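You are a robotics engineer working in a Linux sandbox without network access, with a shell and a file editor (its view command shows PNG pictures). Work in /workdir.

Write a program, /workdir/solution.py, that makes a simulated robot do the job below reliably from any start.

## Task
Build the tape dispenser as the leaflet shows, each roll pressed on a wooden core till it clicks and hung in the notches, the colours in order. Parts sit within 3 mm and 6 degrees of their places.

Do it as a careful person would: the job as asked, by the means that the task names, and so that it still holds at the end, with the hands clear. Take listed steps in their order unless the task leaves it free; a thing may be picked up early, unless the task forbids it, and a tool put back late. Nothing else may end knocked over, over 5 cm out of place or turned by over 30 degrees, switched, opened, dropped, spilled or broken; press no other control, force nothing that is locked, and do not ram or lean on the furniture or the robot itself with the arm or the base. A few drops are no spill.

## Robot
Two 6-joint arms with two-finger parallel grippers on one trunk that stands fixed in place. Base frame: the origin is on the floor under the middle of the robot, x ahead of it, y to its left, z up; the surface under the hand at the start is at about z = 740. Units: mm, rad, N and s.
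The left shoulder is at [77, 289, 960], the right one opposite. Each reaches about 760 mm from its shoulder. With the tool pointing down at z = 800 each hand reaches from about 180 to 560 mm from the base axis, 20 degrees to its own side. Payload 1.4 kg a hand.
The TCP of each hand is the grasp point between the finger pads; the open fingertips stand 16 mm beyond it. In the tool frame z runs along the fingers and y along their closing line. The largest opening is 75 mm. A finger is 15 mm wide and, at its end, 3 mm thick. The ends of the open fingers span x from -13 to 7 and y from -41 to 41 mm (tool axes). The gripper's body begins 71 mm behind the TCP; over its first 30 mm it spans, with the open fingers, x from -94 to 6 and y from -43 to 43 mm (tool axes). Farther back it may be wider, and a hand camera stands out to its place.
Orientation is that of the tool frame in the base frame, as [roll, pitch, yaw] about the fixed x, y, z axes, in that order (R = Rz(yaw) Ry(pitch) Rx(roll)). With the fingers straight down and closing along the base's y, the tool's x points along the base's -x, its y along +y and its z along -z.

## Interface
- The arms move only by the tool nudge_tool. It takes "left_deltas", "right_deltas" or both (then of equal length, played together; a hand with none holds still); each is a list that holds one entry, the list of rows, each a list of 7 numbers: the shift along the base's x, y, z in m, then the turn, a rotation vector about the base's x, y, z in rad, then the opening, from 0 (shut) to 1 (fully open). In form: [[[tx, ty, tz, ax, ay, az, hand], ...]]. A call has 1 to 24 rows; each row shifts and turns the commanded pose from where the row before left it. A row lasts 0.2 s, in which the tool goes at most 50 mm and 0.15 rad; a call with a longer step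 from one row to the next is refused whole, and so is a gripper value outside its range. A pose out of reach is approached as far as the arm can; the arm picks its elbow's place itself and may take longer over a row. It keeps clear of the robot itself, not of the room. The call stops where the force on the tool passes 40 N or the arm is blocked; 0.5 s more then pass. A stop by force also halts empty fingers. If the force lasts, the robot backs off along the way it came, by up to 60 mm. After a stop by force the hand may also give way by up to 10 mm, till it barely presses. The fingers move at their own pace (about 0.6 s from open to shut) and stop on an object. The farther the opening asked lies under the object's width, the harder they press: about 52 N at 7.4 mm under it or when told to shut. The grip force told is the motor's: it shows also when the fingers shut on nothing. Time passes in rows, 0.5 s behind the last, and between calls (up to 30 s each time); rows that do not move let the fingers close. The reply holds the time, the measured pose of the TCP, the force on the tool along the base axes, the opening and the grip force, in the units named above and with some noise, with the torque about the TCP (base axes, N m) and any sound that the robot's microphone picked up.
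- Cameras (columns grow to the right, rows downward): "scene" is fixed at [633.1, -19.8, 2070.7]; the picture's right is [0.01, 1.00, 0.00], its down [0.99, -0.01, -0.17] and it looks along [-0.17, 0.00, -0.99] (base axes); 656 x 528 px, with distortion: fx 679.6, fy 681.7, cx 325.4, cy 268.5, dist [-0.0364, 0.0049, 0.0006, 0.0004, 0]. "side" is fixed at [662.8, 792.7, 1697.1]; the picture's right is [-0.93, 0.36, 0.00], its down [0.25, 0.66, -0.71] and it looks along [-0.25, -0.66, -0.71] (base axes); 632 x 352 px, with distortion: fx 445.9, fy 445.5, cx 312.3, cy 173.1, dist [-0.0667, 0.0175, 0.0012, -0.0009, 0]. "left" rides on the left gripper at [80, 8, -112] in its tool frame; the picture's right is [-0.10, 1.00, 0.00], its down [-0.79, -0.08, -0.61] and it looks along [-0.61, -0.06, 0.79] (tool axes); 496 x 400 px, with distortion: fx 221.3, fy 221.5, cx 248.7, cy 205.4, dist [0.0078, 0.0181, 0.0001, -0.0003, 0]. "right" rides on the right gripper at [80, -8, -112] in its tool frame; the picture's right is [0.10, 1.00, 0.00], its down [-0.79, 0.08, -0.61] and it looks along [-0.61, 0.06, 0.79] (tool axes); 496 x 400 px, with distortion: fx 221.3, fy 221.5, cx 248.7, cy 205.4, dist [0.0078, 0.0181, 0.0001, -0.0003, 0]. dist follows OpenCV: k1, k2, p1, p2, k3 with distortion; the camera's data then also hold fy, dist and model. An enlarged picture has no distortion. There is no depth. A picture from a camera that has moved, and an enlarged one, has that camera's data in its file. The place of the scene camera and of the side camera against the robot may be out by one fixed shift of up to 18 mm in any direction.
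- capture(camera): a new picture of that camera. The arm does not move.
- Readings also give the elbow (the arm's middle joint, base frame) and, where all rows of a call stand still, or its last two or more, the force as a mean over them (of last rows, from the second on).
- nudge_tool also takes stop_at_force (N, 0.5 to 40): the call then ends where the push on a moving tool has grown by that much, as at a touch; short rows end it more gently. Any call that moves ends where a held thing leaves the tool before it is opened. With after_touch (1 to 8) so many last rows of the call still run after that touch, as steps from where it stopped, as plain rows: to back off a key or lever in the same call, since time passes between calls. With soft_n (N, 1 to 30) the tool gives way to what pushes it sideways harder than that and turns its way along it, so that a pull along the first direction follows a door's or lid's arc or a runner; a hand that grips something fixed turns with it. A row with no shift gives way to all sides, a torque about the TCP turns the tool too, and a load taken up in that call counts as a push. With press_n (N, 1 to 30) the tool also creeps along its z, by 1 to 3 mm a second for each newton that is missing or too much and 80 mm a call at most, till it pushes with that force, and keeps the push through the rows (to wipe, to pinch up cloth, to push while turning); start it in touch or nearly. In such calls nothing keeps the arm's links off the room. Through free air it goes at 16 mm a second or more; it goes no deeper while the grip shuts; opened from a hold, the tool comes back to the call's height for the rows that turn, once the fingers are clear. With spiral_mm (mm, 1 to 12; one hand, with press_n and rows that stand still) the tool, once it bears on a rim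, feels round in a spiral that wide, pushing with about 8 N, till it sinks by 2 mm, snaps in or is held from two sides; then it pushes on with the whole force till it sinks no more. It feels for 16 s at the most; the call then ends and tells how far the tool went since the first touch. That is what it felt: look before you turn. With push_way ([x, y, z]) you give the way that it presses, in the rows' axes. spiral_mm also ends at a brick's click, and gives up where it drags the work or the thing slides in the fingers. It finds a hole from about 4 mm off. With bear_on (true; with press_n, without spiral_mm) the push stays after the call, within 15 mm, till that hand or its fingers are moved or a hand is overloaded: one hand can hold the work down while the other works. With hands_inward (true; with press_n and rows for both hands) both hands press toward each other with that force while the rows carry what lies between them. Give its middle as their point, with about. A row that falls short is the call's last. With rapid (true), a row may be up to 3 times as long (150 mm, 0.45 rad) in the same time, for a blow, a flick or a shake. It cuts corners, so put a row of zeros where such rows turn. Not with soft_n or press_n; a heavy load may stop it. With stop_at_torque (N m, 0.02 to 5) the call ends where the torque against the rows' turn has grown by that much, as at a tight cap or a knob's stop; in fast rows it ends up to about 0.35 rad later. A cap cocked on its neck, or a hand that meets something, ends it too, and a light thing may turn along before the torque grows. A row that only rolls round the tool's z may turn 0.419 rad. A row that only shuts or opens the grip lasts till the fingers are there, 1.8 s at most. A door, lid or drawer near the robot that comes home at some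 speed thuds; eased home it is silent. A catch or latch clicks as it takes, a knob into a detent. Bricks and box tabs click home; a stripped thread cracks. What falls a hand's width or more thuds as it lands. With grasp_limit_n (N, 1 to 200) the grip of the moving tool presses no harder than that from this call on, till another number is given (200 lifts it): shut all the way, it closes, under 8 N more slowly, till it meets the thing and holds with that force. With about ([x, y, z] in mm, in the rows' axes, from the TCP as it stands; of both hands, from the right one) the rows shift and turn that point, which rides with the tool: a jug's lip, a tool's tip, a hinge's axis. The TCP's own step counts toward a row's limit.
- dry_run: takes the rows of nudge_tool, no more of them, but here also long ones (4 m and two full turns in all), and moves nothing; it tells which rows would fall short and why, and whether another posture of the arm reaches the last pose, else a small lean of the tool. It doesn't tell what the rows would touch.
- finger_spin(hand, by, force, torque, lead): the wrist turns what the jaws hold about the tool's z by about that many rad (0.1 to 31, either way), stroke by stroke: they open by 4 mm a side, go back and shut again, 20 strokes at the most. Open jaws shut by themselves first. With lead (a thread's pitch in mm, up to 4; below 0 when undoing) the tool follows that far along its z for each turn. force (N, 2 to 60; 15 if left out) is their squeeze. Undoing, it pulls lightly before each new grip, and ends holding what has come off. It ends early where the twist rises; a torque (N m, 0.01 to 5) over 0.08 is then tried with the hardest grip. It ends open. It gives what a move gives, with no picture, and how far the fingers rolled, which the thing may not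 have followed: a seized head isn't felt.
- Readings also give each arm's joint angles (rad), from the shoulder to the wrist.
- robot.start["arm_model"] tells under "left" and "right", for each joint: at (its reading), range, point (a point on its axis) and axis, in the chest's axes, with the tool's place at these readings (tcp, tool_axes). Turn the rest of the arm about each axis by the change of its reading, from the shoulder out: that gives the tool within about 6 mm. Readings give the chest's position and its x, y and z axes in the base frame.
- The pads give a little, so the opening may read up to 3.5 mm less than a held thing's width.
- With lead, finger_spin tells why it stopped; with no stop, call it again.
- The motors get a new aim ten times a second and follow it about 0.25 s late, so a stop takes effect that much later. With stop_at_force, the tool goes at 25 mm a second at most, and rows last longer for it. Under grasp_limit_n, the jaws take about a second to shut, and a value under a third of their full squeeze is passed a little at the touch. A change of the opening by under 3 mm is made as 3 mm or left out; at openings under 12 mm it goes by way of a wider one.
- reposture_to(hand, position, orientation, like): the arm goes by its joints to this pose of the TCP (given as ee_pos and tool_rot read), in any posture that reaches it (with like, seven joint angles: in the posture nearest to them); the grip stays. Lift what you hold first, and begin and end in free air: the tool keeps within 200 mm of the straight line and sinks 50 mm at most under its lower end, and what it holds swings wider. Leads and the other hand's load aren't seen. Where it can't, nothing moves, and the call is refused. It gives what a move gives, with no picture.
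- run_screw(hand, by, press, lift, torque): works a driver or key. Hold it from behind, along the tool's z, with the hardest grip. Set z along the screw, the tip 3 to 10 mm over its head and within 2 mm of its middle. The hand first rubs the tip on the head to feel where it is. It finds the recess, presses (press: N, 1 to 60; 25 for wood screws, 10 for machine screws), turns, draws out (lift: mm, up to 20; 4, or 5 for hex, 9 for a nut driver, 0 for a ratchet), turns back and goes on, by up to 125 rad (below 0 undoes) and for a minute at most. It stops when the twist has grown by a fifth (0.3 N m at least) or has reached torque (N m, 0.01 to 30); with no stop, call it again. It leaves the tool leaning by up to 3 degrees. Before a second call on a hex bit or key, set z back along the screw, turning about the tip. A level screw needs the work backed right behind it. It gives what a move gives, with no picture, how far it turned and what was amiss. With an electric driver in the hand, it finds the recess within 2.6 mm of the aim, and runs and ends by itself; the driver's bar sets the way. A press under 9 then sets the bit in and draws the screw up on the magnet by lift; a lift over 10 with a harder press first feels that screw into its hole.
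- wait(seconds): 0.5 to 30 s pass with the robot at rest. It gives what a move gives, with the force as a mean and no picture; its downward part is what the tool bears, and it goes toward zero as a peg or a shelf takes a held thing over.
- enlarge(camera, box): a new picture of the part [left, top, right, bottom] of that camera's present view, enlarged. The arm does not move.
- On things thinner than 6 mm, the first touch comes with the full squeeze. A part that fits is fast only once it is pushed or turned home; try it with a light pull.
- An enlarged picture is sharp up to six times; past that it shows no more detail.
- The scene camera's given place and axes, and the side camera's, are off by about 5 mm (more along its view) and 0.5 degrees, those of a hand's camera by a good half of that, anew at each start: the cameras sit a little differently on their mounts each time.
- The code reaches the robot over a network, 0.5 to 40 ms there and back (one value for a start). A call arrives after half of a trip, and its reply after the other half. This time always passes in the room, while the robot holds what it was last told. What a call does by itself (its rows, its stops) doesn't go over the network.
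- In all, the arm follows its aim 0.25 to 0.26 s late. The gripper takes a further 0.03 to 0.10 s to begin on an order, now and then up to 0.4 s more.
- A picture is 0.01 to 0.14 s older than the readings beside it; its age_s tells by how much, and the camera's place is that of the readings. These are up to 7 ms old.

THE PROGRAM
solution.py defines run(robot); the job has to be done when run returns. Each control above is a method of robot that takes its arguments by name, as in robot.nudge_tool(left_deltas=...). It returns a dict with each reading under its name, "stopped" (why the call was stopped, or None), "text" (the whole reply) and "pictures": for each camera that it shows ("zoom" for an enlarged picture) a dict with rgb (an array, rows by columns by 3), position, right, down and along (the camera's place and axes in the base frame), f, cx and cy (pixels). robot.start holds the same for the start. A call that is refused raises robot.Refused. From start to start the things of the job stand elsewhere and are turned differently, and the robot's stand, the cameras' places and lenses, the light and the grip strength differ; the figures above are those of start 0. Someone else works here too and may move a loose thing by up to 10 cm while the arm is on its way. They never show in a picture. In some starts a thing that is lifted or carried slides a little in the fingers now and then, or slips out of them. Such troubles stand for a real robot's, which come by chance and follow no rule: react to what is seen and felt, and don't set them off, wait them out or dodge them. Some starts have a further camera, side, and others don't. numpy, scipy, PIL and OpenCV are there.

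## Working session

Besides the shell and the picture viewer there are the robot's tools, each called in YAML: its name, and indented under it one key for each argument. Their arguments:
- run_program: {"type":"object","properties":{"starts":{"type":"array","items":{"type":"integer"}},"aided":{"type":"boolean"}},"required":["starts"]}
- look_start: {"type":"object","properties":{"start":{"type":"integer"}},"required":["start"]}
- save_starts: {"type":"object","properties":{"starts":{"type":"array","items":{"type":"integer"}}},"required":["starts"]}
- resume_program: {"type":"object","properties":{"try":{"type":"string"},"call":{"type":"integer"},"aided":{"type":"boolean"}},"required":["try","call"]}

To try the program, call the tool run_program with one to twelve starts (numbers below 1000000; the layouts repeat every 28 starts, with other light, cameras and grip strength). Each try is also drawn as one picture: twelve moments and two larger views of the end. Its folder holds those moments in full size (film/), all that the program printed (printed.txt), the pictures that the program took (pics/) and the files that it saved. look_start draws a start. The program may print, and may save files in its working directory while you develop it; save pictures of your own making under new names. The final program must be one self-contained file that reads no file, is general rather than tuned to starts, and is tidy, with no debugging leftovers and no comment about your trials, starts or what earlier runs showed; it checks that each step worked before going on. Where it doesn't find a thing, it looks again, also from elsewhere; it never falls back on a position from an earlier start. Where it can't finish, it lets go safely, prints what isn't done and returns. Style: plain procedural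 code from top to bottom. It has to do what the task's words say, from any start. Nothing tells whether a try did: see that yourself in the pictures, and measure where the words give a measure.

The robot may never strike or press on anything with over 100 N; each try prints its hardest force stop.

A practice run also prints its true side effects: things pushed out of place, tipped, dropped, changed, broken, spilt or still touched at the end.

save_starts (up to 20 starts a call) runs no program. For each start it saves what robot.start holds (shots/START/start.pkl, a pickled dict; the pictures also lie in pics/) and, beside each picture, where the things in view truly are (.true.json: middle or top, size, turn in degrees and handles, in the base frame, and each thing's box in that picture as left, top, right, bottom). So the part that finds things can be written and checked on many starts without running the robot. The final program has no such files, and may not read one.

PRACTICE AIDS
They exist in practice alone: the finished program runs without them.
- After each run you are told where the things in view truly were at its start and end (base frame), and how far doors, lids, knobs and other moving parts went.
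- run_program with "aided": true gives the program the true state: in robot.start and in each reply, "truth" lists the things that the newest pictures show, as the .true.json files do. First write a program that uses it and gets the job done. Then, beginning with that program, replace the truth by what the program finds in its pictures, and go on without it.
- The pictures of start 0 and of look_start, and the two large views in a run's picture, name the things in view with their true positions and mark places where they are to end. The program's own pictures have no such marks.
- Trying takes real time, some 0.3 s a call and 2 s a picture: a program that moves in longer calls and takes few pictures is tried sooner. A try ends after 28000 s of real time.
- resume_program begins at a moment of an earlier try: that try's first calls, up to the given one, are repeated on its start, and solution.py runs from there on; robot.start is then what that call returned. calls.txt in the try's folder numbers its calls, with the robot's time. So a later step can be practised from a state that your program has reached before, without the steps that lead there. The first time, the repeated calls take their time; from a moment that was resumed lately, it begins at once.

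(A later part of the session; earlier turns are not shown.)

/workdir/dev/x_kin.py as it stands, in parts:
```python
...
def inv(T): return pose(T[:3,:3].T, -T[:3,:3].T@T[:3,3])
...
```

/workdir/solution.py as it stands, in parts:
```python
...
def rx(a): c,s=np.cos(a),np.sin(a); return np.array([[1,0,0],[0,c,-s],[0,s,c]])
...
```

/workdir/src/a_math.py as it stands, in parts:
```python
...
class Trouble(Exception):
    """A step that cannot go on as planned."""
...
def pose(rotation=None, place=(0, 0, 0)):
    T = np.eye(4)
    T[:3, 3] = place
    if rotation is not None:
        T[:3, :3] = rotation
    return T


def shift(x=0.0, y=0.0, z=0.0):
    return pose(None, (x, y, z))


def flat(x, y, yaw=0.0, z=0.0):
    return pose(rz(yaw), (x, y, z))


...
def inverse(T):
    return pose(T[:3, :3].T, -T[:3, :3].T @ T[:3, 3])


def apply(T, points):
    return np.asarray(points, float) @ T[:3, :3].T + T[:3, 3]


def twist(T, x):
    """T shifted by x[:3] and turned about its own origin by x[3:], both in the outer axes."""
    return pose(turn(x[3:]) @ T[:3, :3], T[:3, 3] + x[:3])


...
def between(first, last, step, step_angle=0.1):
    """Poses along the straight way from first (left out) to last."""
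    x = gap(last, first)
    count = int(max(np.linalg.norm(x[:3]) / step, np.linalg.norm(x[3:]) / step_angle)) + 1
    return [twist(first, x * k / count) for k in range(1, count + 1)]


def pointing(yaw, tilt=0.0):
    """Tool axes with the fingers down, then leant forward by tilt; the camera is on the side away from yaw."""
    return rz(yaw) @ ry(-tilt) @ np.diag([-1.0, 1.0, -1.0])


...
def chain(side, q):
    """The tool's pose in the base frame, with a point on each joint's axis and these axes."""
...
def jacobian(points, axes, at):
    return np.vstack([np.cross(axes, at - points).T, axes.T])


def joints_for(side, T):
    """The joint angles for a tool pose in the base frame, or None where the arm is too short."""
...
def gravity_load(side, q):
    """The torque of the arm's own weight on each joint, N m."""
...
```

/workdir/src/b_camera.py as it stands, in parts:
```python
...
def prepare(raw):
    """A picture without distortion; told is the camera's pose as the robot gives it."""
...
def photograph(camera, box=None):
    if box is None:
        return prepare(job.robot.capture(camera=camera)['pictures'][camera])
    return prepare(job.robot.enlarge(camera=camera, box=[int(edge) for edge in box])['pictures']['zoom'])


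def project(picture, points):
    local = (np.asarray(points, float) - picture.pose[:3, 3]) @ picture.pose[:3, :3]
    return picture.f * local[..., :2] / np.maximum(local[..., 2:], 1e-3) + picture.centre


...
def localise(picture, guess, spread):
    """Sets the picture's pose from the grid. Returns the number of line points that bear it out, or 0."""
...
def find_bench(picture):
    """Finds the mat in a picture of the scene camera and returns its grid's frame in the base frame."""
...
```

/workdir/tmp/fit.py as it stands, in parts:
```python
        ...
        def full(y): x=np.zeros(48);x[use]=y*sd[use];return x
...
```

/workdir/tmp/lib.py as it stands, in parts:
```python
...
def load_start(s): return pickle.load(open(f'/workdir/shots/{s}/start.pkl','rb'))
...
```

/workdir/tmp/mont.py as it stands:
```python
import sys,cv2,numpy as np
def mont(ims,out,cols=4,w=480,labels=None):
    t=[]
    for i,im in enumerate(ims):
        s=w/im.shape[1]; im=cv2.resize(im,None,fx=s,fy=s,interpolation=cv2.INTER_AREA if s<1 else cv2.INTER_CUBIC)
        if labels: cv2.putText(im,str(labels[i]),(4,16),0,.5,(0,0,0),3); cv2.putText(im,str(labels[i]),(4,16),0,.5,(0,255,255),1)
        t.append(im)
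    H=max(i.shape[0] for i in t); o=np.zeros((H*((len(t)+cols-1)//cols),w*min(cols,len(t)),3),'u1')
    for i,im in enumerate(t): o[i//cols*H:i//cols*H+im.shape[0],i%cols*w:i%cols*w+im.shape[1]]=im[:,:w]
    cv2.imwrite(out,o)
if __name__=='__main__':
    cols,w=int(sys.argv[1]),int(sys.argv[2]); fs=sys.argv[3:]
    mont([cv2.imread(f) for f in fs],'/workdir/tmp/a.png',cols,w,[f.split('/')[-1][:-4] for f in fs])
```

View /workdir/tmp/a.png

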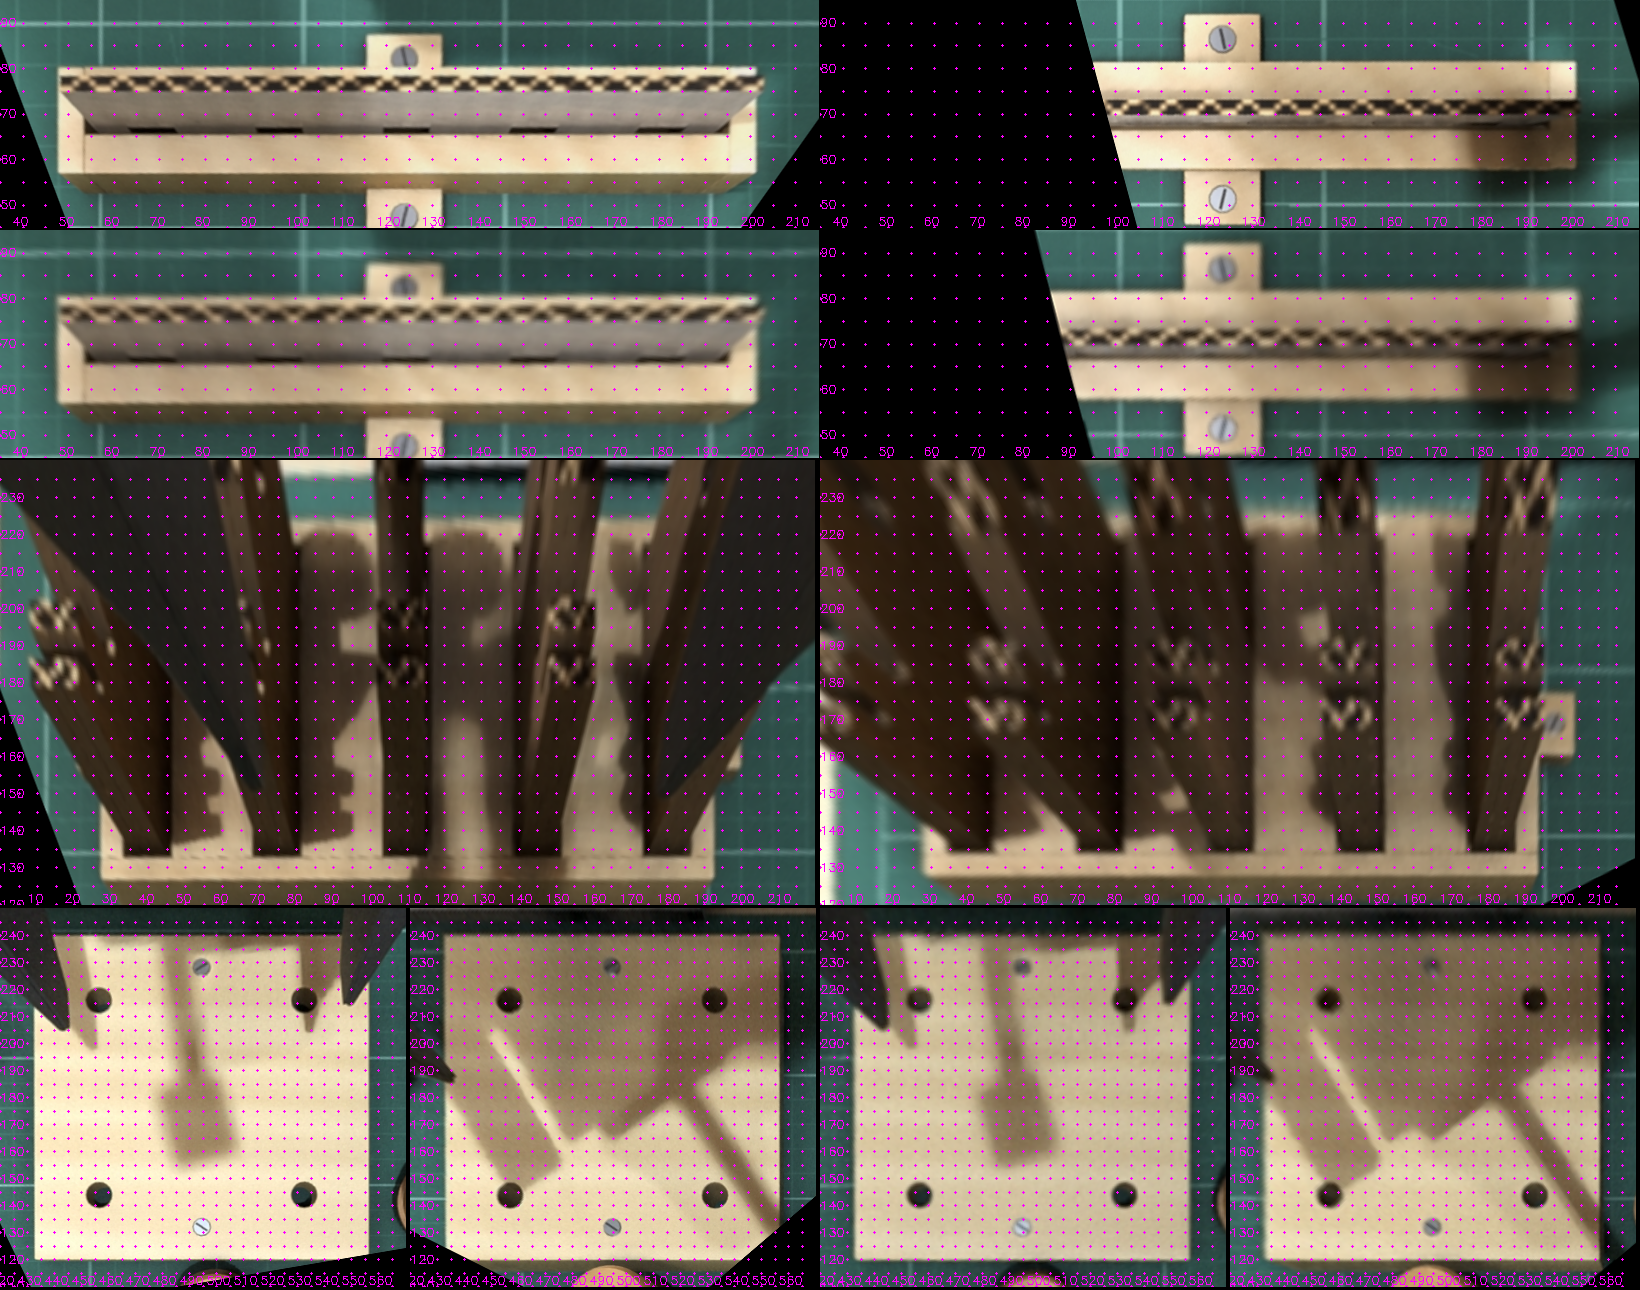

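View /workdir/tmp/b.png

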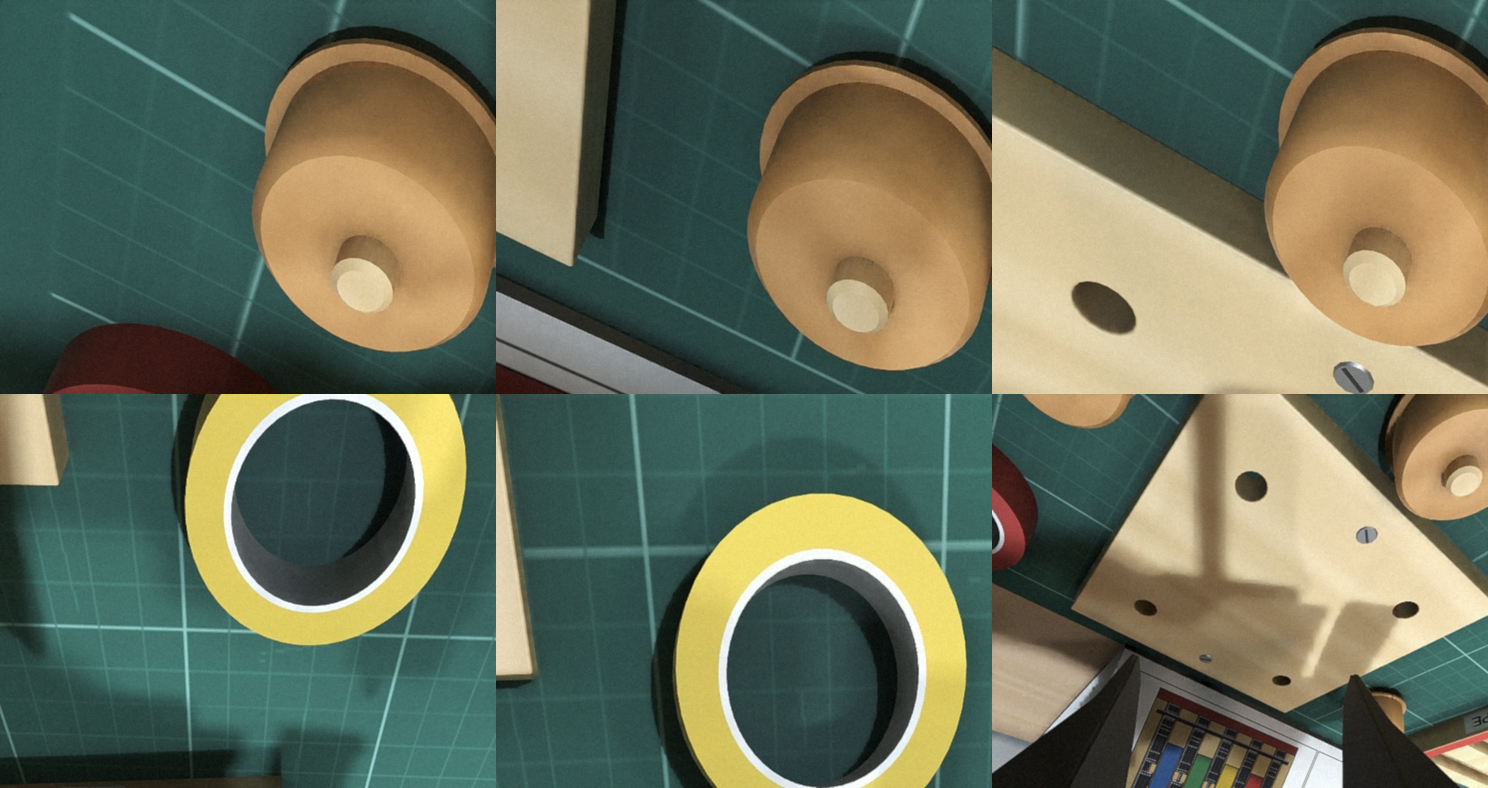

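```bash
cd /workdir
cat > src/c_shapes.py <<'E'
# ---------------------------------------------------------------- shapes of the parts

BRIGHT, DARK, WARM, RED, PALE = (0.4, 0.4, 0.2), (-0.5, -0.4, -0.1), (1.2, 0, -1.2), (1, -1, 0), (0.15, 0.15, 0.7)
SLOTS = 29.0 * np.arange(-2, 3)
RACK_SLOTS = 36.0 * np.arange(-2, 3)
HOLES = [(x, y) for x in (-38.0, 38.0) for y in (-36.0, 36.0)]
FLOOR, BASE_TOP, JIG_TOP = 6.0, 16.0, 12.0
RAIL_SLOT, NOTCH, NOTCH_FLOOR, CORE_PIN, CORE_MIDDLE, ROLL_SEAT = -33.0, 12.2, 33.8, 5.0, 14.0, 6.5
CHEEK_PIECES = [[(-42, 0), (-35, 0), (-35, 42), (-42, 42)], [(-35, 0), (-31, 0), (-31, 33.8), (-35, 33.8)],
                [(-31, 0), (-18, 0), (-18, 30), (-24, 42), (-31, 42)],
                [(-18, 0), (7.7, 0), (7.7, 49.5), (5.3, 53), (-3, 51.5), (-8, 47.6), (-18, 30)],
                [(7.7, 0), (16.7, 0), (16.7, 33.8), (7.7, 33.8)],
                [(16.7, 0), (42, 0), (42, 40.2), (35.3, 48.6), (24.5, 52.5), (19, 53), (16.7, 49.5)]]


def block(xs, ys, zs):
    return np.array(list(itertools.product(xs, ys, zs)), float)


def ring(radius, z, x=0.0, y=0.0, sides=24):
    angles = np.arange(sides) * 2 * np.pi / sides
    return np.c_[x + radius * np.cos(angles), y + radius * np.sin(angles), np.full(sides, z)]


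def drum(radius, low, high):
    return np.r_[ring(radius, low, sides=16), ring(radius, high, sides=16)]


def rectangle(half_x, front, back, z, x=0.0):
    return np.array([(x - half_x, front, z), (x + half_x, front, z), (x + half_x, back, z), (x - half_x, back, z)])


def stroke(start, end, inward, tone, spacing=3.0):
    """Samples of a straight edge: place, direction, the way into its face, and that face's tone."""
    start, end = np.array(start, float), np.array(end, float)
    length = np.linalg.norm(end - start)
    count = int(length / spacing) + 1
    return np.array([np.r_[start + (end - start) * (k + 0.5) / count, (end - start) / length, inward, tone]
                     for k in range(count)])


def rim(corners, tone, spacing=3.0):
    """Samples of the edge of a level face whose corners run anticlockwise."""
    return np.concatenate([stroke(a, b, np.cross((0, 0, 1), b - a) / np.linalg.norm(b - a), tone, spacing)
                           for a, b in zip(corners, np.roll(corners, -1, axis=0))])


def circle(radius, z, tone, x=0.0, y=0.0):
    points = ring(radius, z, x, y, 16 + 4 * int(radius / 2.5))
    inward = ((x, y, z) - points) / radius
    return np.c_[points, np.cross(inward, (0, 0, 1)), inward, np.tile(tone, (len(points), 1))]


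def make_shape(pieces, edges=(), **spots):
    """A union of convex pieces, with the edges that show in pictures and spots of a known colour."""
    planes = [np.unique(ConvexHull(piece).equations.round(5), axis=0) for piece in pieces]
    corners = np.concatenate(pieces)
    middle = (corners.min(0) + corners.max(0)) / 2
    return SimpleNamespace(planes=np.concatenate(planes), first=np.cumsum([0] + [len(p) for p in planes[:-1]]),
                           corners=corners, middle=middle, radius=np.linalg.norm(corners - middle, axis=1).max(),
                           edges=np.concatenate(edges) if len(edges) else None, spots=spots)


def base_shape():
    edges = [rim(rectangle(6.3, -42.5, 42.5, BASE_TOP, x), DARK, 5) for x in SLOTS]
    edges += [rim(rectangle(75, -42.5, 50.5, BASE_TOP), BRIGHT, 5), rim(rectangle(75, -50.5, -42.5, BASE_TOP), RED, 4)]
    edges = np.concatenate(edges)
    hidden = (np.abs(edges[:, 1] + 42.5) < 0.01) & (edges[:, 10] != RED[1])
    return make_shape([block((-75, 75), (-50.5, 50.5), (0, BASE_TOP))], [edges[~hidden]],
                      red=block(np.arange(-68, 69, 8), [-46.5], [BASE_TOP]),
                      wood=block(np.arange(-72.5, 73, 29) * 0.97, (-30, 0, 30), [BASE_TOP]))


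def rack_shape():
    return make_shape([block((-84.5, 84.5), (-48.5, 48.5), (0, JIG_TOP))],
                      [rim(rectangle(84.5, -48.5, 48.5, JIG_TOP), WARM, 4)],
                      timber=block(np.arange(-72, 73, 18), (-36, -12, 12, 36), [JIG_TOP]))


def holder_shape():
    return make_shape([block((-77, 77), (-12, 12), (0, 14))], [rim(rectangle(77, -12, 12, 14), WARM)],
                      timber=block(np.arange(-70, 71, 14), (-8, 8), [14]))


def jig_shape():
    edges = [rim(rectangle(62, -60, 60, JIG_TOP), BRIGHT, 5)] + [circle(4.7, JIG_TOP, DARK, *hole) for hole in HOLES]
    return make_shape([block((-62, 62), (-60, 60), (0, JIG_TOP))], edges,
                      wood=block(np.arange(-52, 53, 26), np.arange(-52, 53, 26), [JIG_TOP]))


def cheek_shape():
    pieces = [np.array([(x, y, z) for x in (-5, 5) for y, z in piece], float) for piece in CHEEK_PIECES]
    return make_shape(pieces)


def rail_shape():
    return make_shape([block((-71, 71), (-1.5, 1.5), (0, 22))])


def core_shape():
    return make_shape([drum(3.75, 0, 28), drum(17.5, CORE_PIN, ROLL_SEAT), drum(15.3, ROLL_SEAT, 23)],
                      [circle(17.5, 6, WARM), circle(15.3, 21.5, WARM), circle(3.4, 27.8, PALE)],
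                      core=ring(10, 23, sides=12))


def roll_shape(colour):
    tone = {'red': RED, 'yellow': (0.8, 0.4, -1), 'green': (-0.3, 2, -1.5), 'blue': (-0.2, -0.8, 1.2)}[colour]
    return make_shape([drum(24, 0, 15)],
                      [circle(24, 15, tone), circle(17, 15, PALE), circle(15.7, 15, DARK)],
                      **{colour: ring(20.7, 15, sides=16)})


def finger_section(z):
    """How far a finger reaches along the tool's -x at that z, and how thick it is there."""
    levels = (-70, -63, -60, -50, -40, -20, 0, 16)
    return (np.interp(z, levels, (-100, -100, -92, -68, -55, -35, -18, -5)),
            np.interp(z, levels, (23, 23, 23, 20, 16, 8, 5.5, 3)))


def finger_shape(sign):
    def slab(levels):
        return np.concatenate([block((finger_section(z)[0], 6), (0, sign * finger_section(z)[1]), [z]) for z in levels])
    return make_shape([slab((16, 0, -20)), slab((-20, -40)), slab((-40, -70))])


def finger_balls():
    """Balls (x, y, z, radius) on the skin of one finger, y counted from its inner face."""
    balls = []
    for z in (16, 12, 8, 4, 0, -5, -10, -15, -21, -28, -36, -44, -52, -60, -68):
        reach, thickness = finger_section(z)
        for x in np.linspace(reach, 6, int((6 - reach) / (4 + 0.14 * (16 - z))) + 2):
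            balls += [(x, y, z, 0.04 * (16 - z)) for y in (0, thickness)]
    return np.array(balls)


def body_balls():
    """Balls (x, y, z, radius) that cover the gripper's body, its motors and the hand's camera."""
    balls = [(*point, 8) for point in block(np.linspace(-91, 3, 7), np.linspace(-40, 40, 6), (-75, -96))]
    balls += [(-44, 0, z, 37) for z in (-115, -140, -166, -185)] + [(-88, 0, -111, 22)]
    balls += [(x, 0, -133, 14) for x in (0, 20, 40, 60)]
    return np.array(balls + [(94, 0, -131, 23), (84, 0, -117, 14)], float)


BASE, RACK, HOLDER, JIG = base_shape(), rack_shape(), holder_shape(), jig_shape()
CHEEK, RAIL, CORE = cheek_shape(), rail_shape(), core_shape()
ROLLS = {colour: roll_shape(colour) for colour in ('red', 'yellow', 'green', 'blue')}
FINGERS = {sign: finger_shape(sign) for sign in (-1, 1)}
FINGER_BALLS, BODY_BALLS = finger_balls(), body_balls()


def new_thing(name, shape, where):
    return SimpleNamespace(name=name, shape=shape, pose=where)


def distance(thing, points):
    """A lower bound of each point's distance from the thing; below 0 inside it."""
    planes = thing.shape.planes
    heights = apply(inverse(thing.pose), points) @ planes[:, :3].T + planes[:, 3]
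    return np.maximum.reduceat(heights, thing.shape.first, axis=1).min(1)


def hides(thing, points, eye):
    """Which of the points the thing hides from the eye."""
    planes, local = thing.shape.planes, inverse(thing.pose)
    here = apply(local, points) @ planes[:, :3].T + planes[:, 3] + 0.35
    rate = planes[:, :3] @ apply(local, eye) + planes[:, 3] + 0.35 - here
    crossing = -here / np.where(np.abs(rate) < 1e-9, 1e-9, rate)
    enter = np.maximum.reduceat(np.where(rate < 0, crossing, 0), thing.shape.first, axis=1)
    leave = np.minimum.reduceat(np.where(rate < 0, 1, crossing), thing.shape.first, axis=1)
    return (np.maximum(enter, 0) < np.minimum(leave, 1)).any(1)


E
cat > src/d_arm.py <<'E'
# ---------------------------------------------------------------- the arms: what is read, and what is true

FULL_OPENING = 75.0
JOINT_DOUBT = np.array([1.5, 1.2, 1.5, 2.0, 2.0, 2.0]) * 1e-3
# Per joint: offset of the reading, sag per N m, play under load, play against the last way of turning.
LINK_MEAN = np.r_[np.zeros(18), -0.003, np.full(5, -0.0007)]
LINK_DOUBT = np.r_[np.full(6, 0.04), 1e-6, 0.003, 0.003, np.full(3, 0.008), 1e-6, np.full(5, 0.002), np.full(6, 0.001)]
STAND_DOUBT, EYE_DOUBT = np.array([15, 15, 6, 0.015, 0.015, 0.02]), np.array([3, 3, 3, 0.005, 0.005, 0.005])


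def new_arm(name, start, bench):
    """An arm as read at the start, with a first guess of where its shoulder and its camera sit."""
    side = 1.0 if name == 'left' else -1.0
    arm = SimpleNamespace(name=name, side=side, motors=None, slack=np.zeros(6), link_fit=LINK_MEAN.copy(),
                          drift=np.zeros(6), views=[], opening=FULL_OPENING, held=None, in_hand=None,
                          lag=np.outer((-1, 1), (0.005, 0.014, 0.008, 0.007, 0.006, 0.006)),
                          doubt=np.diag(np.r_[LINK_DOUBT, STAND_DOUBT, EYE_DOUBT] ** 2))
    read_arm(arm, start)
    arm.aim, picture = chain(side, arm.motors)[0], prepare(start['pictures'][name])
    arm.shoulder = arm.first_shoulder = inverse(bench) @ shift(60, 300 * side, 960)
    arm.eye = arm.first_eye = inverse(arm.aim) @ picture.told
    arm.lens = picture
    return arm


def read_arm(arm, reply):
    """Takes the motors' angles from a reply, sharpened by the finer reading of the tool's place."""
    motors = np.array(reply[arm.name + '_joint angles'], float)[[0, 1, 3, 4, 5, 6]]
    tool, points, axes = chain(arm.side, motors)
    read = pose(Rotation.from_euler('xyz', reply[arm.name + '_tool_rot']).as_matrix(), reply[arm.name + '_ee_pos'])
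    weights = np.array([0.01, 0.01, 0.01, 1, 1, 1])
    motors += np.linalg.lstsq(np.r_[jacobian(points, axes, tool[:3, 3]) * weights[:, None], np.eye(6)],
                              np.r_[gap(read, tool) * weights, np.zeros(6)], rcond=None)[0]
    if arm.motors is not None:
        arm.slack = np.clip(arm.slack + (motors - arm.motors) / 0.004, -1, 1)
    arm.motors, arm.width = motors, reply[arm.name + '_grip_width']
    arm.force = np.array(reply[arm.name + '_contact_force'], float)


def link_terms(arm, motors, slack):
    load = gravity_load(arm.side, motors)
    return np.array([np.ones(6), load, np.tanh(load / 0.05), slack])


def link_error(arm, terms):
    return (arm.link_fit.reshape(4, 6) * terms).sum(0)


def links_now(arm):
    """The true angles of the links."""
    return arm.motors + link_error(arm, link_terms(arm, arm.motors, arm.slack)) + arm.drift


def stand(arm):
    """The base frame, as far as this arm goes, in the frame of the mat."""
    return arm.shoulder @ shift(-60, -300 * arm.side, -960)


def arm_chain(arm, links):
    frame = stand(arm)
    tool, points, axes = chain(arm.side, links)
    return frame @ tool, apply(frame, points), axes @ frame[:3, :3].T


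def tool_now(arm):
    return arm_chain(arm, links_now(arm))[0]


def links_for(arm, tool, margin=0.01):
    """The links' angles for a true pose of the tool, or None where it is out of reach."""
    links = joints_for(arm.side, inverse(stand(arm)) @ tool)
    if links is None:
        return None
    motors = links - arm.link_fit[:6]
    inside = np.all(motors > JOINT_LOW + margin) and np.all(motors < JOINT_HIGH - margin)
    return links if inside and motors[2] < JOINT_HIGH[2] and min(links[2], motors[2]) > FOREARM_BEND + 0.12 else None


def camera_model(arm, motors, terms):
    """Where the hand's camera is expected, how that depends on the fitted figures, and the scatter left."""
    tool, points, axes = arm_chain(arm, motors + link_error(arm, terms))
    camera = tool @ arm.eye
    by_joint, by_shoulder = jacobian(points, axes, camera[:3, 3]), np.eye(6)
    by_shoulder[:3, 3:] = np.cross(np.eye(3), camera[:3, 3] - arm.shoulder[:3, 3]).T
    J = np.hstack([np.tile(by_joint, 4) * terms.ravel(), by_shoulder, np.kron(np.eye(2), tool[:3, :3])])
    return camera, J, by_joint * JOINT_DOUBT ** 2 @ by_joint.T + np.diag([0.3] * 3 + [0.001] * 3) ** 2


def calibrate(arm):
    """Fits the joints' errors and the places of shoulder and camera to all views of the grid so far."""
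    prior = np.r_[LINK_DOUBT, STAND_DOUBT, EYE_DOUBT] ** -2.0
    for round_number in range(4 if len(arm.views) < 12 else 1):
        off = np.r_[arm.link_fit - LINK_MEAN, gap(arm.shoulder, arm.first_shoulder), gap(arm.eye, arm.first_eye)]
        H, pull = np.diag(prior), -prior * off
        for view in arm.views:
            camera, J, scatter = camera_model(arm, view.motors, view.terms)
            error, weight = gap(view.camera, camera), np.linalg.inv(scatter)
            if round_number > 1 or len(arm.views) >= 12:
                weight /= 1 + error @ weight @ error / 40
            H, pull = H + J.T @ weight @ J, pull + J.T @ weight @ error
        arm.doubt = np.linalg.inv(H)
        step = arm.doubt @ pull
        arm.link_fit = arm.link_fit + step[:24]
        arm.shoulder, arm.eye = twist(arm.shoulder, step[24:30]), twist(arm.eye, step[30:])


def sight(arm, points=None):
    """A picture of the hand's camera, enlarged around the points; the grid in it corrects the arm's pose."""
    terms = link_terms(arm, arm.motors, arm.slack)
    guess, J, scatter = camera_model(arm, arm.motors, terms)
    box, arm.lens.pose = None, guess
    if points is not None:
        pixels = np.clip(project(arm.lens, points), 0, arm.lens.size)
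        half = np.clip(np.max(np.ptp(pixels, axis=0) / arm.lens.size) / 2 + 0.06, 0.28, 0.5) * arm.lens.size
        middle = np.clip((pixels.min(0) + pixels.max(0)) / 2, half, arm.lens.size - half)
        box = np.r_[middle - half, middle + half]
    picture = photograph(arm.name, box)
    picture.support = localise(picture, guess, J @ arm.doubt @ J.T + scatter)
    if picture.support > 300:
        arm.views = [view for view in arm.views if np.abs(view.motors - arm.motors).max() > 0.1
                     or view.terms[3, 0] * terms[3, 0] < 0][-50:]
        arm.views.append(SimpleNamespace(motors=arm.motors, terms=terms, camera=picture.pose))
        calibrate(arm)
    if picture.support:
        links = arm.motors + link_error(arm, terms)
        tool, joints, axes = arm_chain(arm, links)
        weights = np.array([1, 1, 1, 200, 200, 200])
        by_joint = jacobian(joints, axes, tool[:3, 3]) * weights[:, None]
        error = gap(picture.pose @ inverse(arm.eye), tool) * weights
        arm.drift = np.linalg.solve(by_joint.T @ by_joint + 100 * np.eye(6), by_joint.T @ error)
    else:
        picture.pose = tool_now(arm) @ arm.eye
    tool = picture.pose @ inverse(arm.eye)
    picture.fingers = [new_thing('finger', FINGERS[sign], tool @ shift(y=sign * arm.width / 2)) for sign in FINGERS]
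    if arm.held:
        arm.held.pose = tool @ arm.in_hand
    return picture


# ---------------------------------------------------------------- moving

STILL = np.array([0.5, 0.6, 0.8, 1.3, 1.8, 3.0]) * 1e-3


def send(arm, aims, **options):
    """Plays commanded poses as rows. Returns why the robot stopped, or None."""
    rows, last = [], arm.aim
    for aim in aims:
        for step in between(last, aim, 48, 0.14):
            x = gap(step, last)
            rows.append([*(x[:3] / 1000).tolist(), *x[3:].tolist(), float(arm.opening / FULL_OPENING)])
            last = step
    for first in range(0, len(rows), 24):
        reply = job.robot.nudge_tool(**{arm.name + '_deltas': [rows[first:first + 24]]}, **options)
        read_arm(arm, reply)
        arm.heard = reply['text']
        if reply['stopped']:
            arm.aim = chain(arm.side, arm.motors)[0]
            return reply['stopped']
    arm.aim = last
    return None


def follow(arm, path, learn=True):
    """Leads the links along a list of angles, commanding each motor ahead by its friction and its play."""
    links, motors, slack, lead, aims = links_now(arm), arm.motors, arm.slack, np.zeros(6), []
    for goal in path:
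        way = np.sign(goal - links) * (np.abs(goal - links) > STILL)
        links, slack = np.where(way, goal, links), np.where(way, way, slack)
        lead = np.where(way, arm.lag[(way > 0).astype(int), np.arange(6)], lead)
        wanted = links - arm.drift - link_error(arm, link_terms(arm, links - arm.link_fit[:6], slack))
        motors = np.where(lead, wanted, motors)
        aims.append(np.clip(motors + lead, JOINT_LOW, JOINT_HIGH))
        aims[-1][2] = max(aims[-1][2], FOREARM_BEND + 0.05)
    stopped = send(arm, [chain(arm.side, aim)[0] for aim in aims])
    if learn and not stopped:
        for joint in np.nonzero(lead)[0]:
            way = np.sign(lead[joint])
            lag = lead[joint] + 0.5 * (motors[joint] - arm.motors[joint])
            arm.lag[int(way > 0), joint] = way * np.clip(way * lag, 1e-4, 0.04)
    if arm.held:
        arm.held.pose = tool_now(arm) @ arm.in_hand
    return stopped


def glide(arm, goal, step=10.0, learn=True):
    """Moves the tool along a straight line to a true pose."""
    path = [links_for(arm, tool, 0.0) for tool in between(tool_now(arm), goal, step, step / 150)]
    if any(links is None for links in path):
        raise Trouble(f'the {arm.name} hand cannot reach its goal')
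    return follow(arm, path, learn)


def settle(arm, goal, tolerance=0.5, point=(0, 0, 0), tries=5):
    """Nudges the tool till a point of it is read within the tolerance of its goal."""
    for _ in range(tries):
        tool = tool_now(arm)
        if np.linalg.norm(apply(tool, point) - apply(goal, point)) < tolerance \
                and np.linalg.norm(gap(tool, goal)[3:]) < 0.012 * tolerance:
            break
        glide(arm, goal)


def set_opening(arm, opening):
    arm.opening = float(np.clip(opening, 0, FULL_OPENING))
    return send(arm, [chain(arm.side, arm.motors)[0]] * 2)


# ---------------------------------------------------------------- keeping clear

def hand_balls(opening):
    fingers = FINGER_BALLS + (0, opening / 2, 0, 0)
    return np.r_[fingers, fingers * (1, -1, 1, 1), BODY_BALLS]


def room_for(points, radii, things):
    """The least gap between balls and the things, or the table."""
    least, middle = (points[:, 2] - radii).min(), points.mean(0)
    reach = (np.linalg.norm(points - middle, axis=1) + radii).max()
    for thing in things:
        if np.linalg.norm(apply(thing.pose, thing.shape.middle) - middle) < reach + thing.shape.radius + 25:
            least = min(least, (distance(thing, points) - radii).min())
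    return least


def clearance(arm, links, opening, things, load=None, floor=0.0):
    """The least gap between hand or arm and the things; load is points carried, in the tool's frame."""
    tool, joints, _ = arm_chain(arm, links)
    balls = hand_balls(opening)
    if load is not None:
        balls = np.r_[balls, np.c_[load, np.full(len(load), 2.0)]]
    points = apply(tool, balls[:, :3])
    limb = np.r_[np.linspace(joints[2], joints[3], 6), joints[4:5]]
    return min(room_for(points, balls[:, 3], things), room_for(limb, np.full(len(limb), 48.0), things),
               (points[:, 2] - balls[:, 3]).min() - floor)


def others(*left_out):
    return [thing for thing in job.things if not any(thing is out for out in left_out)]


def sweep(first, last):
    count = int(np.max(np.abs(last - first) * (18, 18, 16, 12, 11, 9))) + 1
    return [first + (last - first) * k / count for k in range(1, count + 1)]


def raised(arm, links, lift):
    """The same pose of the tool, higher up, and as much nearer or farther as the arm needs."""
    tool = arm_chain(arm, links)[0]
    outward = tool[:2, 3] - arm.shoulder[:2, 3]
    for back in (0, 20, 40, -30, 70, -60, 100):
        higher = links_for(arm, shift(*(-back * outward / np.linalg.norm(outward)), lift) @ tool)
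        if higher is not None:
            return higher
    return links


def route(arm, goal):
    """A list of link angles that leads to goal above all loose things, or None."""
    start, things = links_now(arm), others(arm.held)
    load = apply(arm.in_hand, arm.held.shape.corners) if arm.held else None
    opening = arm.width if arm.held else arm.opening
    ends = [clearance(arm, links, opening, things, load, 35) for links in (start, goal)]
    high = np.array([0, -0.1, 1.15, 1.45, np.pi / 2, 0])
    vias = [[]] + [[raised(arm, start, a), raised(arm, goal, b)]
                   for a, b in ((30, 30), (60, 0), (0, 60), (70, 70), (130, 50), (50, 130), (140, 140))]
    vias += [[raised(arm, start, lift), high + start * (1, 0, 0, 0, 0, 0), high + goal * (1, 0, 0, 0, 0, 0),
              raised(arm, goal, lift)] for lift in (40, 100)]
    for via in vias:
        stops = [start, *via, goal]
        path = [links for a, b in zip(stops, stops[1:]) for links in sweep(a, b)]
        if all(clearance(arm, links, opening, things, load, 35)
               > min(12, ends[0] - 2 + 3 * k, ends[1] - 2 + 3 * (len(path) - 1 - k)) for k, links in enumerate(path)):
            return path
    return None


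def travel(arm, goal):
    """Takes the arm through free air to the given link angles."""
    for _ in range(3):
        path = route(arm, goal)
        if path is None:
            raise Trouble(f'the {arm.name} arm finds no free way')
        arm.drift = np.zeros(6)
        start = links_now(arm)
        ease = [start + (path[0] - start) * 0.35, *path[:-1], path[-1] - (path[-1] - [start, *path][-2]) * 0.3]
        stopped = follow(arm, ease + path[-1:])
        if not stopped and np.abs(links_now(arm) - goal).max() < 0.06:
            return
    raise Trouble(f'the {arm.name} arm is held up on its way')


def park(arm):
    """Folds the arm away to its own side, out of the other's way and the scene camera's view."""
    goal = np.array([-1.0, -0.3, 1.2, 1.4, np.pi / 2, 0.0]) + arm.link_fit[:6]
    if np.abs(links_now(arm) - goal).max() > 0.1:
        travel(arm, goal)


E
cat > tmp/t.py <<'E'
exec(open('tmp/lib.py').read())
for q in ([-1.0, -0.3, 1.2, 1.4, np.pi / 2, 0.0],[0,-.1,1.15,1.45,np.pi/2,0],[-1,-.5,1.5,1.5,np.pi/2,0],[-1,-.3,1.4,1.45,np.pi/2,0]):
    T,P,A=chain(1,np.array(q));print(T[:3,3],T[:3,2],P[2:5].ravel(),joints_for(1,T))
print(len(FINGER_BALLS),len(BODY_BALLS),len(BASE.edges),len(CHEEK.planes))
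t=time.time()
for i in range(1000): chain(1,np.array(q))
print(time.time()-t)
print(json.dumps({k:(v if k not in('pictures','arm_model') else 0) for k,v in load_start(3).items()},default=str)[:1500])
E
python tmp/t.py
```

```text
[ 193.17  507.4  1218.59] [ 0.4   0.63 -0.67] [  28.65  251.18 1212.21  112.19  381.29 1411.5   142.01  427.72 1362.2 ] [-1.   -0.3   1.2   1.4   1.57  0.  ]
[ 344.87  300.   1177.78] [ 0.6  0.  -0.8] [  53.64  300.   1222.68  236.31  300.   1396.63  280.6   300.   1337.35] [-0.   -0.1   1.15  1.45  1.57 -0.  ]
[ 154.95  447.88 1155.7 ] [ 0.32  0.5  -0.8 ] [   2.42  210.33 1191.68   96.29  356.52 1374.54  120.22  393.79 1315.26] [-1.   -0.5   1.5   1.5   1.57  0.  ]
[ 184.59  494.04 1152.81] [ 0.3   0.47 -0.83] [  28.65  251.18 1212.21  131.92  412.01 1376.81  154.22  446.74 1315.39] [-1.   -0.3   1.4   1.45  1.57  0.  ]
182 95 346 43
0.10496854782104492
{"stopped": null, "text": "time_s: 0.0\nleft_ee_pos: [259.7, 87.0, 987.4]\nleft_tool_rot: [3.129, -0.002, 3.138]\nleft_contact_force: [-0.6, 1.0, -0.6]\nleft_wrist_torque: [-0.01, -0.02, -0.01]\nleft_grip_width: 75.0\nleft_finger_force: 0.1\nleft_joint angles: [0.723, 0.206, 0.0, 1.569, 1.377, 1.58, 0.719]\nleft_elbow: [115.0, 251.0, 1218.2]\nright_ee_pos: [335.3, -207.6, 957.3]\nright_tool_rot: [3.131, 0.002, -3.14]\nright_contact_force: [-1.1, 0.4, 0.3]\nright_wrist_torque: [-0.04, 0.0, 0.02]\nright_grip_width: 75.0\nright_finger_force: 0.0\nright_joint angles: [0.278, 0.229, 0.0, 1.66, 1.25, 1.562, 0.276]\nright_elbow: [137.0, -278.0, 1216.9]\nchest position: [0.0, 0.1, 959.9]\nchest axes: [[1.0, 0.0, 0.0], [0.0, 1.0, 0.0], [0.0, 0.0, 1.0]]", "time_s": 0.0, "left_ee_pos": [259.7, 87.0, 987.4], "left_tool_rot": [3.129, -0.002, 3.138], "left_contact_force": [-0.6, 1.0, -0.6], "left_wrist_torque":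 [-0.01, -0.02, -0.01], "left_grip_width": 75.0, "left_finger_force": 0.1, "left_joint angles": [0.723, 0.206, 0.0, 1.569, 1.377, 1.58, 0.719], "left_elbow": [115.0, 251.0, 1218.2], "right_ee_pos": [335.3, -207.6, 957.3], "right_tool_rot": [3.131, 0.002, -3.14], "right_contact_force": [-1.1, 0.4, 0.3], "right_wrist_torque": [-0.04, 0.0, 0.02], "right_grip_width": 75.0, "right_finger_force": 0.0, "right_joint angles": [0.278, 0.229, 0.0, 1.66, 1.25, 1.562, 0.276], "right_elbow": [137.0, -278.0, 1216.9], "chest position": [0.0, 0.1, 959.9], "chest axes": [[1.0, 0.0, 0.0], [0.0, 1.0, 0.
```

```bash
cd /workdir; python - <<'E'
import re
s=open('src/d_arm.py').read()
s=s.replace("aims.append(np.clip(motors + lead, JOINT_LOW, JOINT_HIGH))","aims.append(np.clip(motors + np.where(lead, lead, arm.lag.mean(0)), JOINT_LOW, JOINT_HIGH))")
s=s.replace("return send(arm, [chain(arm.side, arm.motors)[0]] * 2)","return send(arm, [chain(arm.side, arm.motors + arm.lag.mean(0))[0]] * 2)")
s=s.replace("[-1.0, -0.3, 1.2, 1.4, np.pi / 2, 0.0]","[-1.0, -0.3, 1.6, 1.45, np.pi / 2, 0.0]").replace("[0, -0.1, 1.15, 1.45, np.pi / 2, 0]","[0, -0.1, 1.65, 1.45, np.pi / 2, 0]")
s=s.replace("inside and motors[2] < JOINT_HIGH[2] and min","inside and min")
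s+='''def survey(arm):
    """Looks at the grid from varied postures till the arm is calibrated. Returns the pictures."""
    rng, postures, pictures = np.random.default_rng(1), [], []
    for _ in range(3000):
        place = rng.uniform((0, -20, 120), (640, 170, 180))
        outward = np.arctan2(*(place - arm.shoulder[:3, 3])[1::-1])
        lean = pointing(outward + rng.uniform(-1.6, 1.6), rng.uniform(-0.5, 0.3)) @ rx(rng.uniform(-0.35, 0.35))
        camera, links = pose(lean, place) @ arm.eye, links_for(arm, pose(lean, place), 0.12)
        centre = camera[:2, 3] - camera[:2, 2] * camera[2, 3] / camera[2, 2]
        if links is not None and np.all((centre > MAT_LOW + 70) & (centre < MAT_HIGH - 70)) and len(postures) < 60 \\
                and clearance(arm, links, FULL_OPENING, job.things) > 50:
            postures.append(links)
    visited = []
    while postures and len(arm.views) < 8 and len(visited) < 14:
        novelty = [min(np.linalg.norm(links - old) for old in visited) if visited else -np.linalg.norm(links[4:] - (1.57, 0))
                   for links in postures]
        visited.append(postures.pop(int(np.argmax(novelty))))
        travel(arm, visited[-1])
        pictures.append(sight(arm))
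    if len(arm.views) < 4:
        raise Trouble(f'the {arm.name} hand does not find the grid')
    return pictures


'''
open('src/d_arm.py','w').write(s)
E
cat > dev/hook.py <<'E'
# ---- development hooks (never in the final program)
import pickle, time, traceback, copy
np.set_printoptions(precision=2,suppress=True,linewidth=200)
LOG=[]
def _small(p): 
    q=copy.copy(p); q.rgb=cv2.imencode('.jpg',np.clip(p.rgb[...,::-1],0,255).astype('u1'),[1,97,cv2.IMWRITE_JPEG_SAMPLING_FACTOR,cv2.IMWRITE_JPEG_SAMPLING_FACTOR_444])[1]
    for k in list(vars(q)):
        if k not in('rgb','f','centre','size','told','pose','support','n'): delattr(q,k)
    return q
NP=[0]
_photograph=photograph
def photograph(camera,box=None):
    p=_photograph(camera,box); NP[0]+=1; p.n=NP[0]
    if camera not in('left','right'): LOG.append(dict(kind='scene',pic=_small(p),cam=camera))
    return p
_sight=sight
def sight(arm,*a,**k):
    before=tool_now(arm); p=_sight(arm,*a,**k); d=gap(tool_now(arm),before)
    print('  sight %d %s n=%d jump'%(p.n,arm.name,p.support),d[:3].round(1),np.degrees(d[3:]).round(1),'tcp',tool_now(arm)[:3,3].round(1))
    LOG.append(dict(kind='sight',pic=_small(p),cam=arm.name,eye=arm.eye.copy(),width=arm.width,held=arm.held and arm.held.name,in_hand=arm.in_hand,things=[(t.name,t.pose.copy()) for t in job.things]))
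    return p
def dump(): pickle.dump(LOG,open('log.pkl','wb'))
def truth_things(truth):
    r=[t for t in truth if t['name']=='combed rail'][0]
    B=flat(*r['centre'][:2],np.radians(r['yaw']),740)@shift(-125,-70)
    return B,[(t['name'],inverse(B)@flat(*t['centre'][:2],np.radians(t['yaw']),t['foot_top_z'][0]),t) for t in truth]
E
cat > dev/e6.py <<'E'
def fixed_things(bench):
    return [new_thing('trunk',make_shape([block((-200,110),(-400,400),(850,925))]),inverse(bench)),
      new_thing('leaflet',make_shape([np.array([(x,y,z) for x in(20,545) for y,z in((256,0),(445,268),(450,0))],float)]),np.eye(4)),
      new_thing('nb',make_shape([block((690,1200),(-50,450),(0,70)),np.array([(x,y,z) for x in(700,1200) for y,z in((256,0),(445,268),(450,0))],float)]),np.eye(4)),
      new_thing('rack',RACK,flat(110,180)),new_thing('holder',HOLDER,flat(125,70)),new_thing('jig',JIG,flat(495,180))]
def run(robot):
  try:
    job.robot=robot; sc=prepare(robot.start['pictures']['scene']); bench=find_bench(sc); job.things=fixed_things(bench)
    L,R=[new_arm(n,robot.start,bench) for n in('left','right')]
    park(L);park(R); sc=photograph('scene'); bench=find_bench(sc); LOG[-1]['pic'].pose=sc.pose
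    survey(R);park(R);survey(L)
    for a in(L,R): print(np.degrees(a.link_fit).reshape(4,6),gap(a.eye,a.first_eye),a.lag*1e3)
    def show(arm,tag):
        # hold the thing before the scene camera, face on
        eye=sc.pose[:3,3];best=None
        for p in((200,0,200),(150,-50,230),(250,50,200)):
          d=eye-p;d=d/np.linalg.norm(d);u=np.cross(d,[0,0,1]);u/=np.linalg.norm(u);v=np.cross(d,u)
          for sg in(1,-1):
            for a in np.radians(np.arange(0,360,10)):
                z=np.cos(a)*u+np.sin(a)*v;T=pose(np.c_[np.cross(sg*d,z),sg*d,z],p);q=links_for(arm,T,.1)
                if q is not None and clearance(arm,q,10,job.things)>30 and (best is None or z[2]<best[0]): best=(z[2],q)
        travel(arm,best[1]);robot.wait(seconds=1);sight(arm);T=arm.held.pose
        c=project(sc,apply(T,arm.held.shape.middle));r=sc.f*(arm.held.shape.radius+15)/np.linalg.norm(eye-T[:3,3])
        p=photograph('scene',np.r_[c-(r*1.25,r),c+(r*1.25,r)]);LOG[-1].update(tag=tag,T=T);LOG[-1]['pic'].pose=sc.pose
    def test(thing,G,op,lift):
        a=L;travel(a,links_for(a,shift(z=lift)@G));set_opening(a,op);sight(a);settle(a,shift(z=lift)@G);sight(a)
        glide(a,shift(z=10)@G);print('err',gap(tool_now(a),shift(z=10)@G));sight(a);glide(a,G);print('err',gap(tool_now(a),G));settle(a,G);print('err',gap(tool_now(a),G));sight(a,apply(thing.pose,thing.shape.corners))
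        set_opening(a,0);print('width',a.width,gap(tool_now(a),G));a.held=thing;a.in_hand=inverse(tool_now(a))@thing.pose
        sight(a,apply(thing.pose,thing.shape.corners))
        print(glide(a,shift(z=lift)@G));sight(a,apply(thing.pose,thing.shape.corners));sight(a)
        show(a,thing.name)
        travel(a,links_for(a,shift(z=lift)@G));sight(a);glide(a,shift(z=11)@G);sight(a);settle(a,shift(z=9)@G,.3);sight(a,apply(thing.pose,thing.shape.corners));glide(a,G,learn=False);print('put',gap(tool_now(a),G),a.force)
        set_opening(a,op);a.held=None;glide(a,shift(z=lift)@G);sight(a)
    c=new_thing('cheek',CHEEK,flat(182,180,0,6));job.things.append(c)
    test(c,c.pose@pose(pointing(np.pi/2,.25),(0,0,40)),28,70)
    c=new_thing('rail',RAIL,flat(125,70,0,6));job.things.append(c)
    test(c,c.pose@pose(pointing(0,0),(0,0,27)),20,70)
  except Exception: traceback.print_exc()
  dump()
E
cat > mk.sh <<'E'
#!/bin/bash
cd /workdir; cat src/*.py "$@" > solution.py; python -m py_compile solution.py
E
chmod +x mk.sh; ./mk.sh dev/hook.py dev/e6.py
```

```text
(no output)
```

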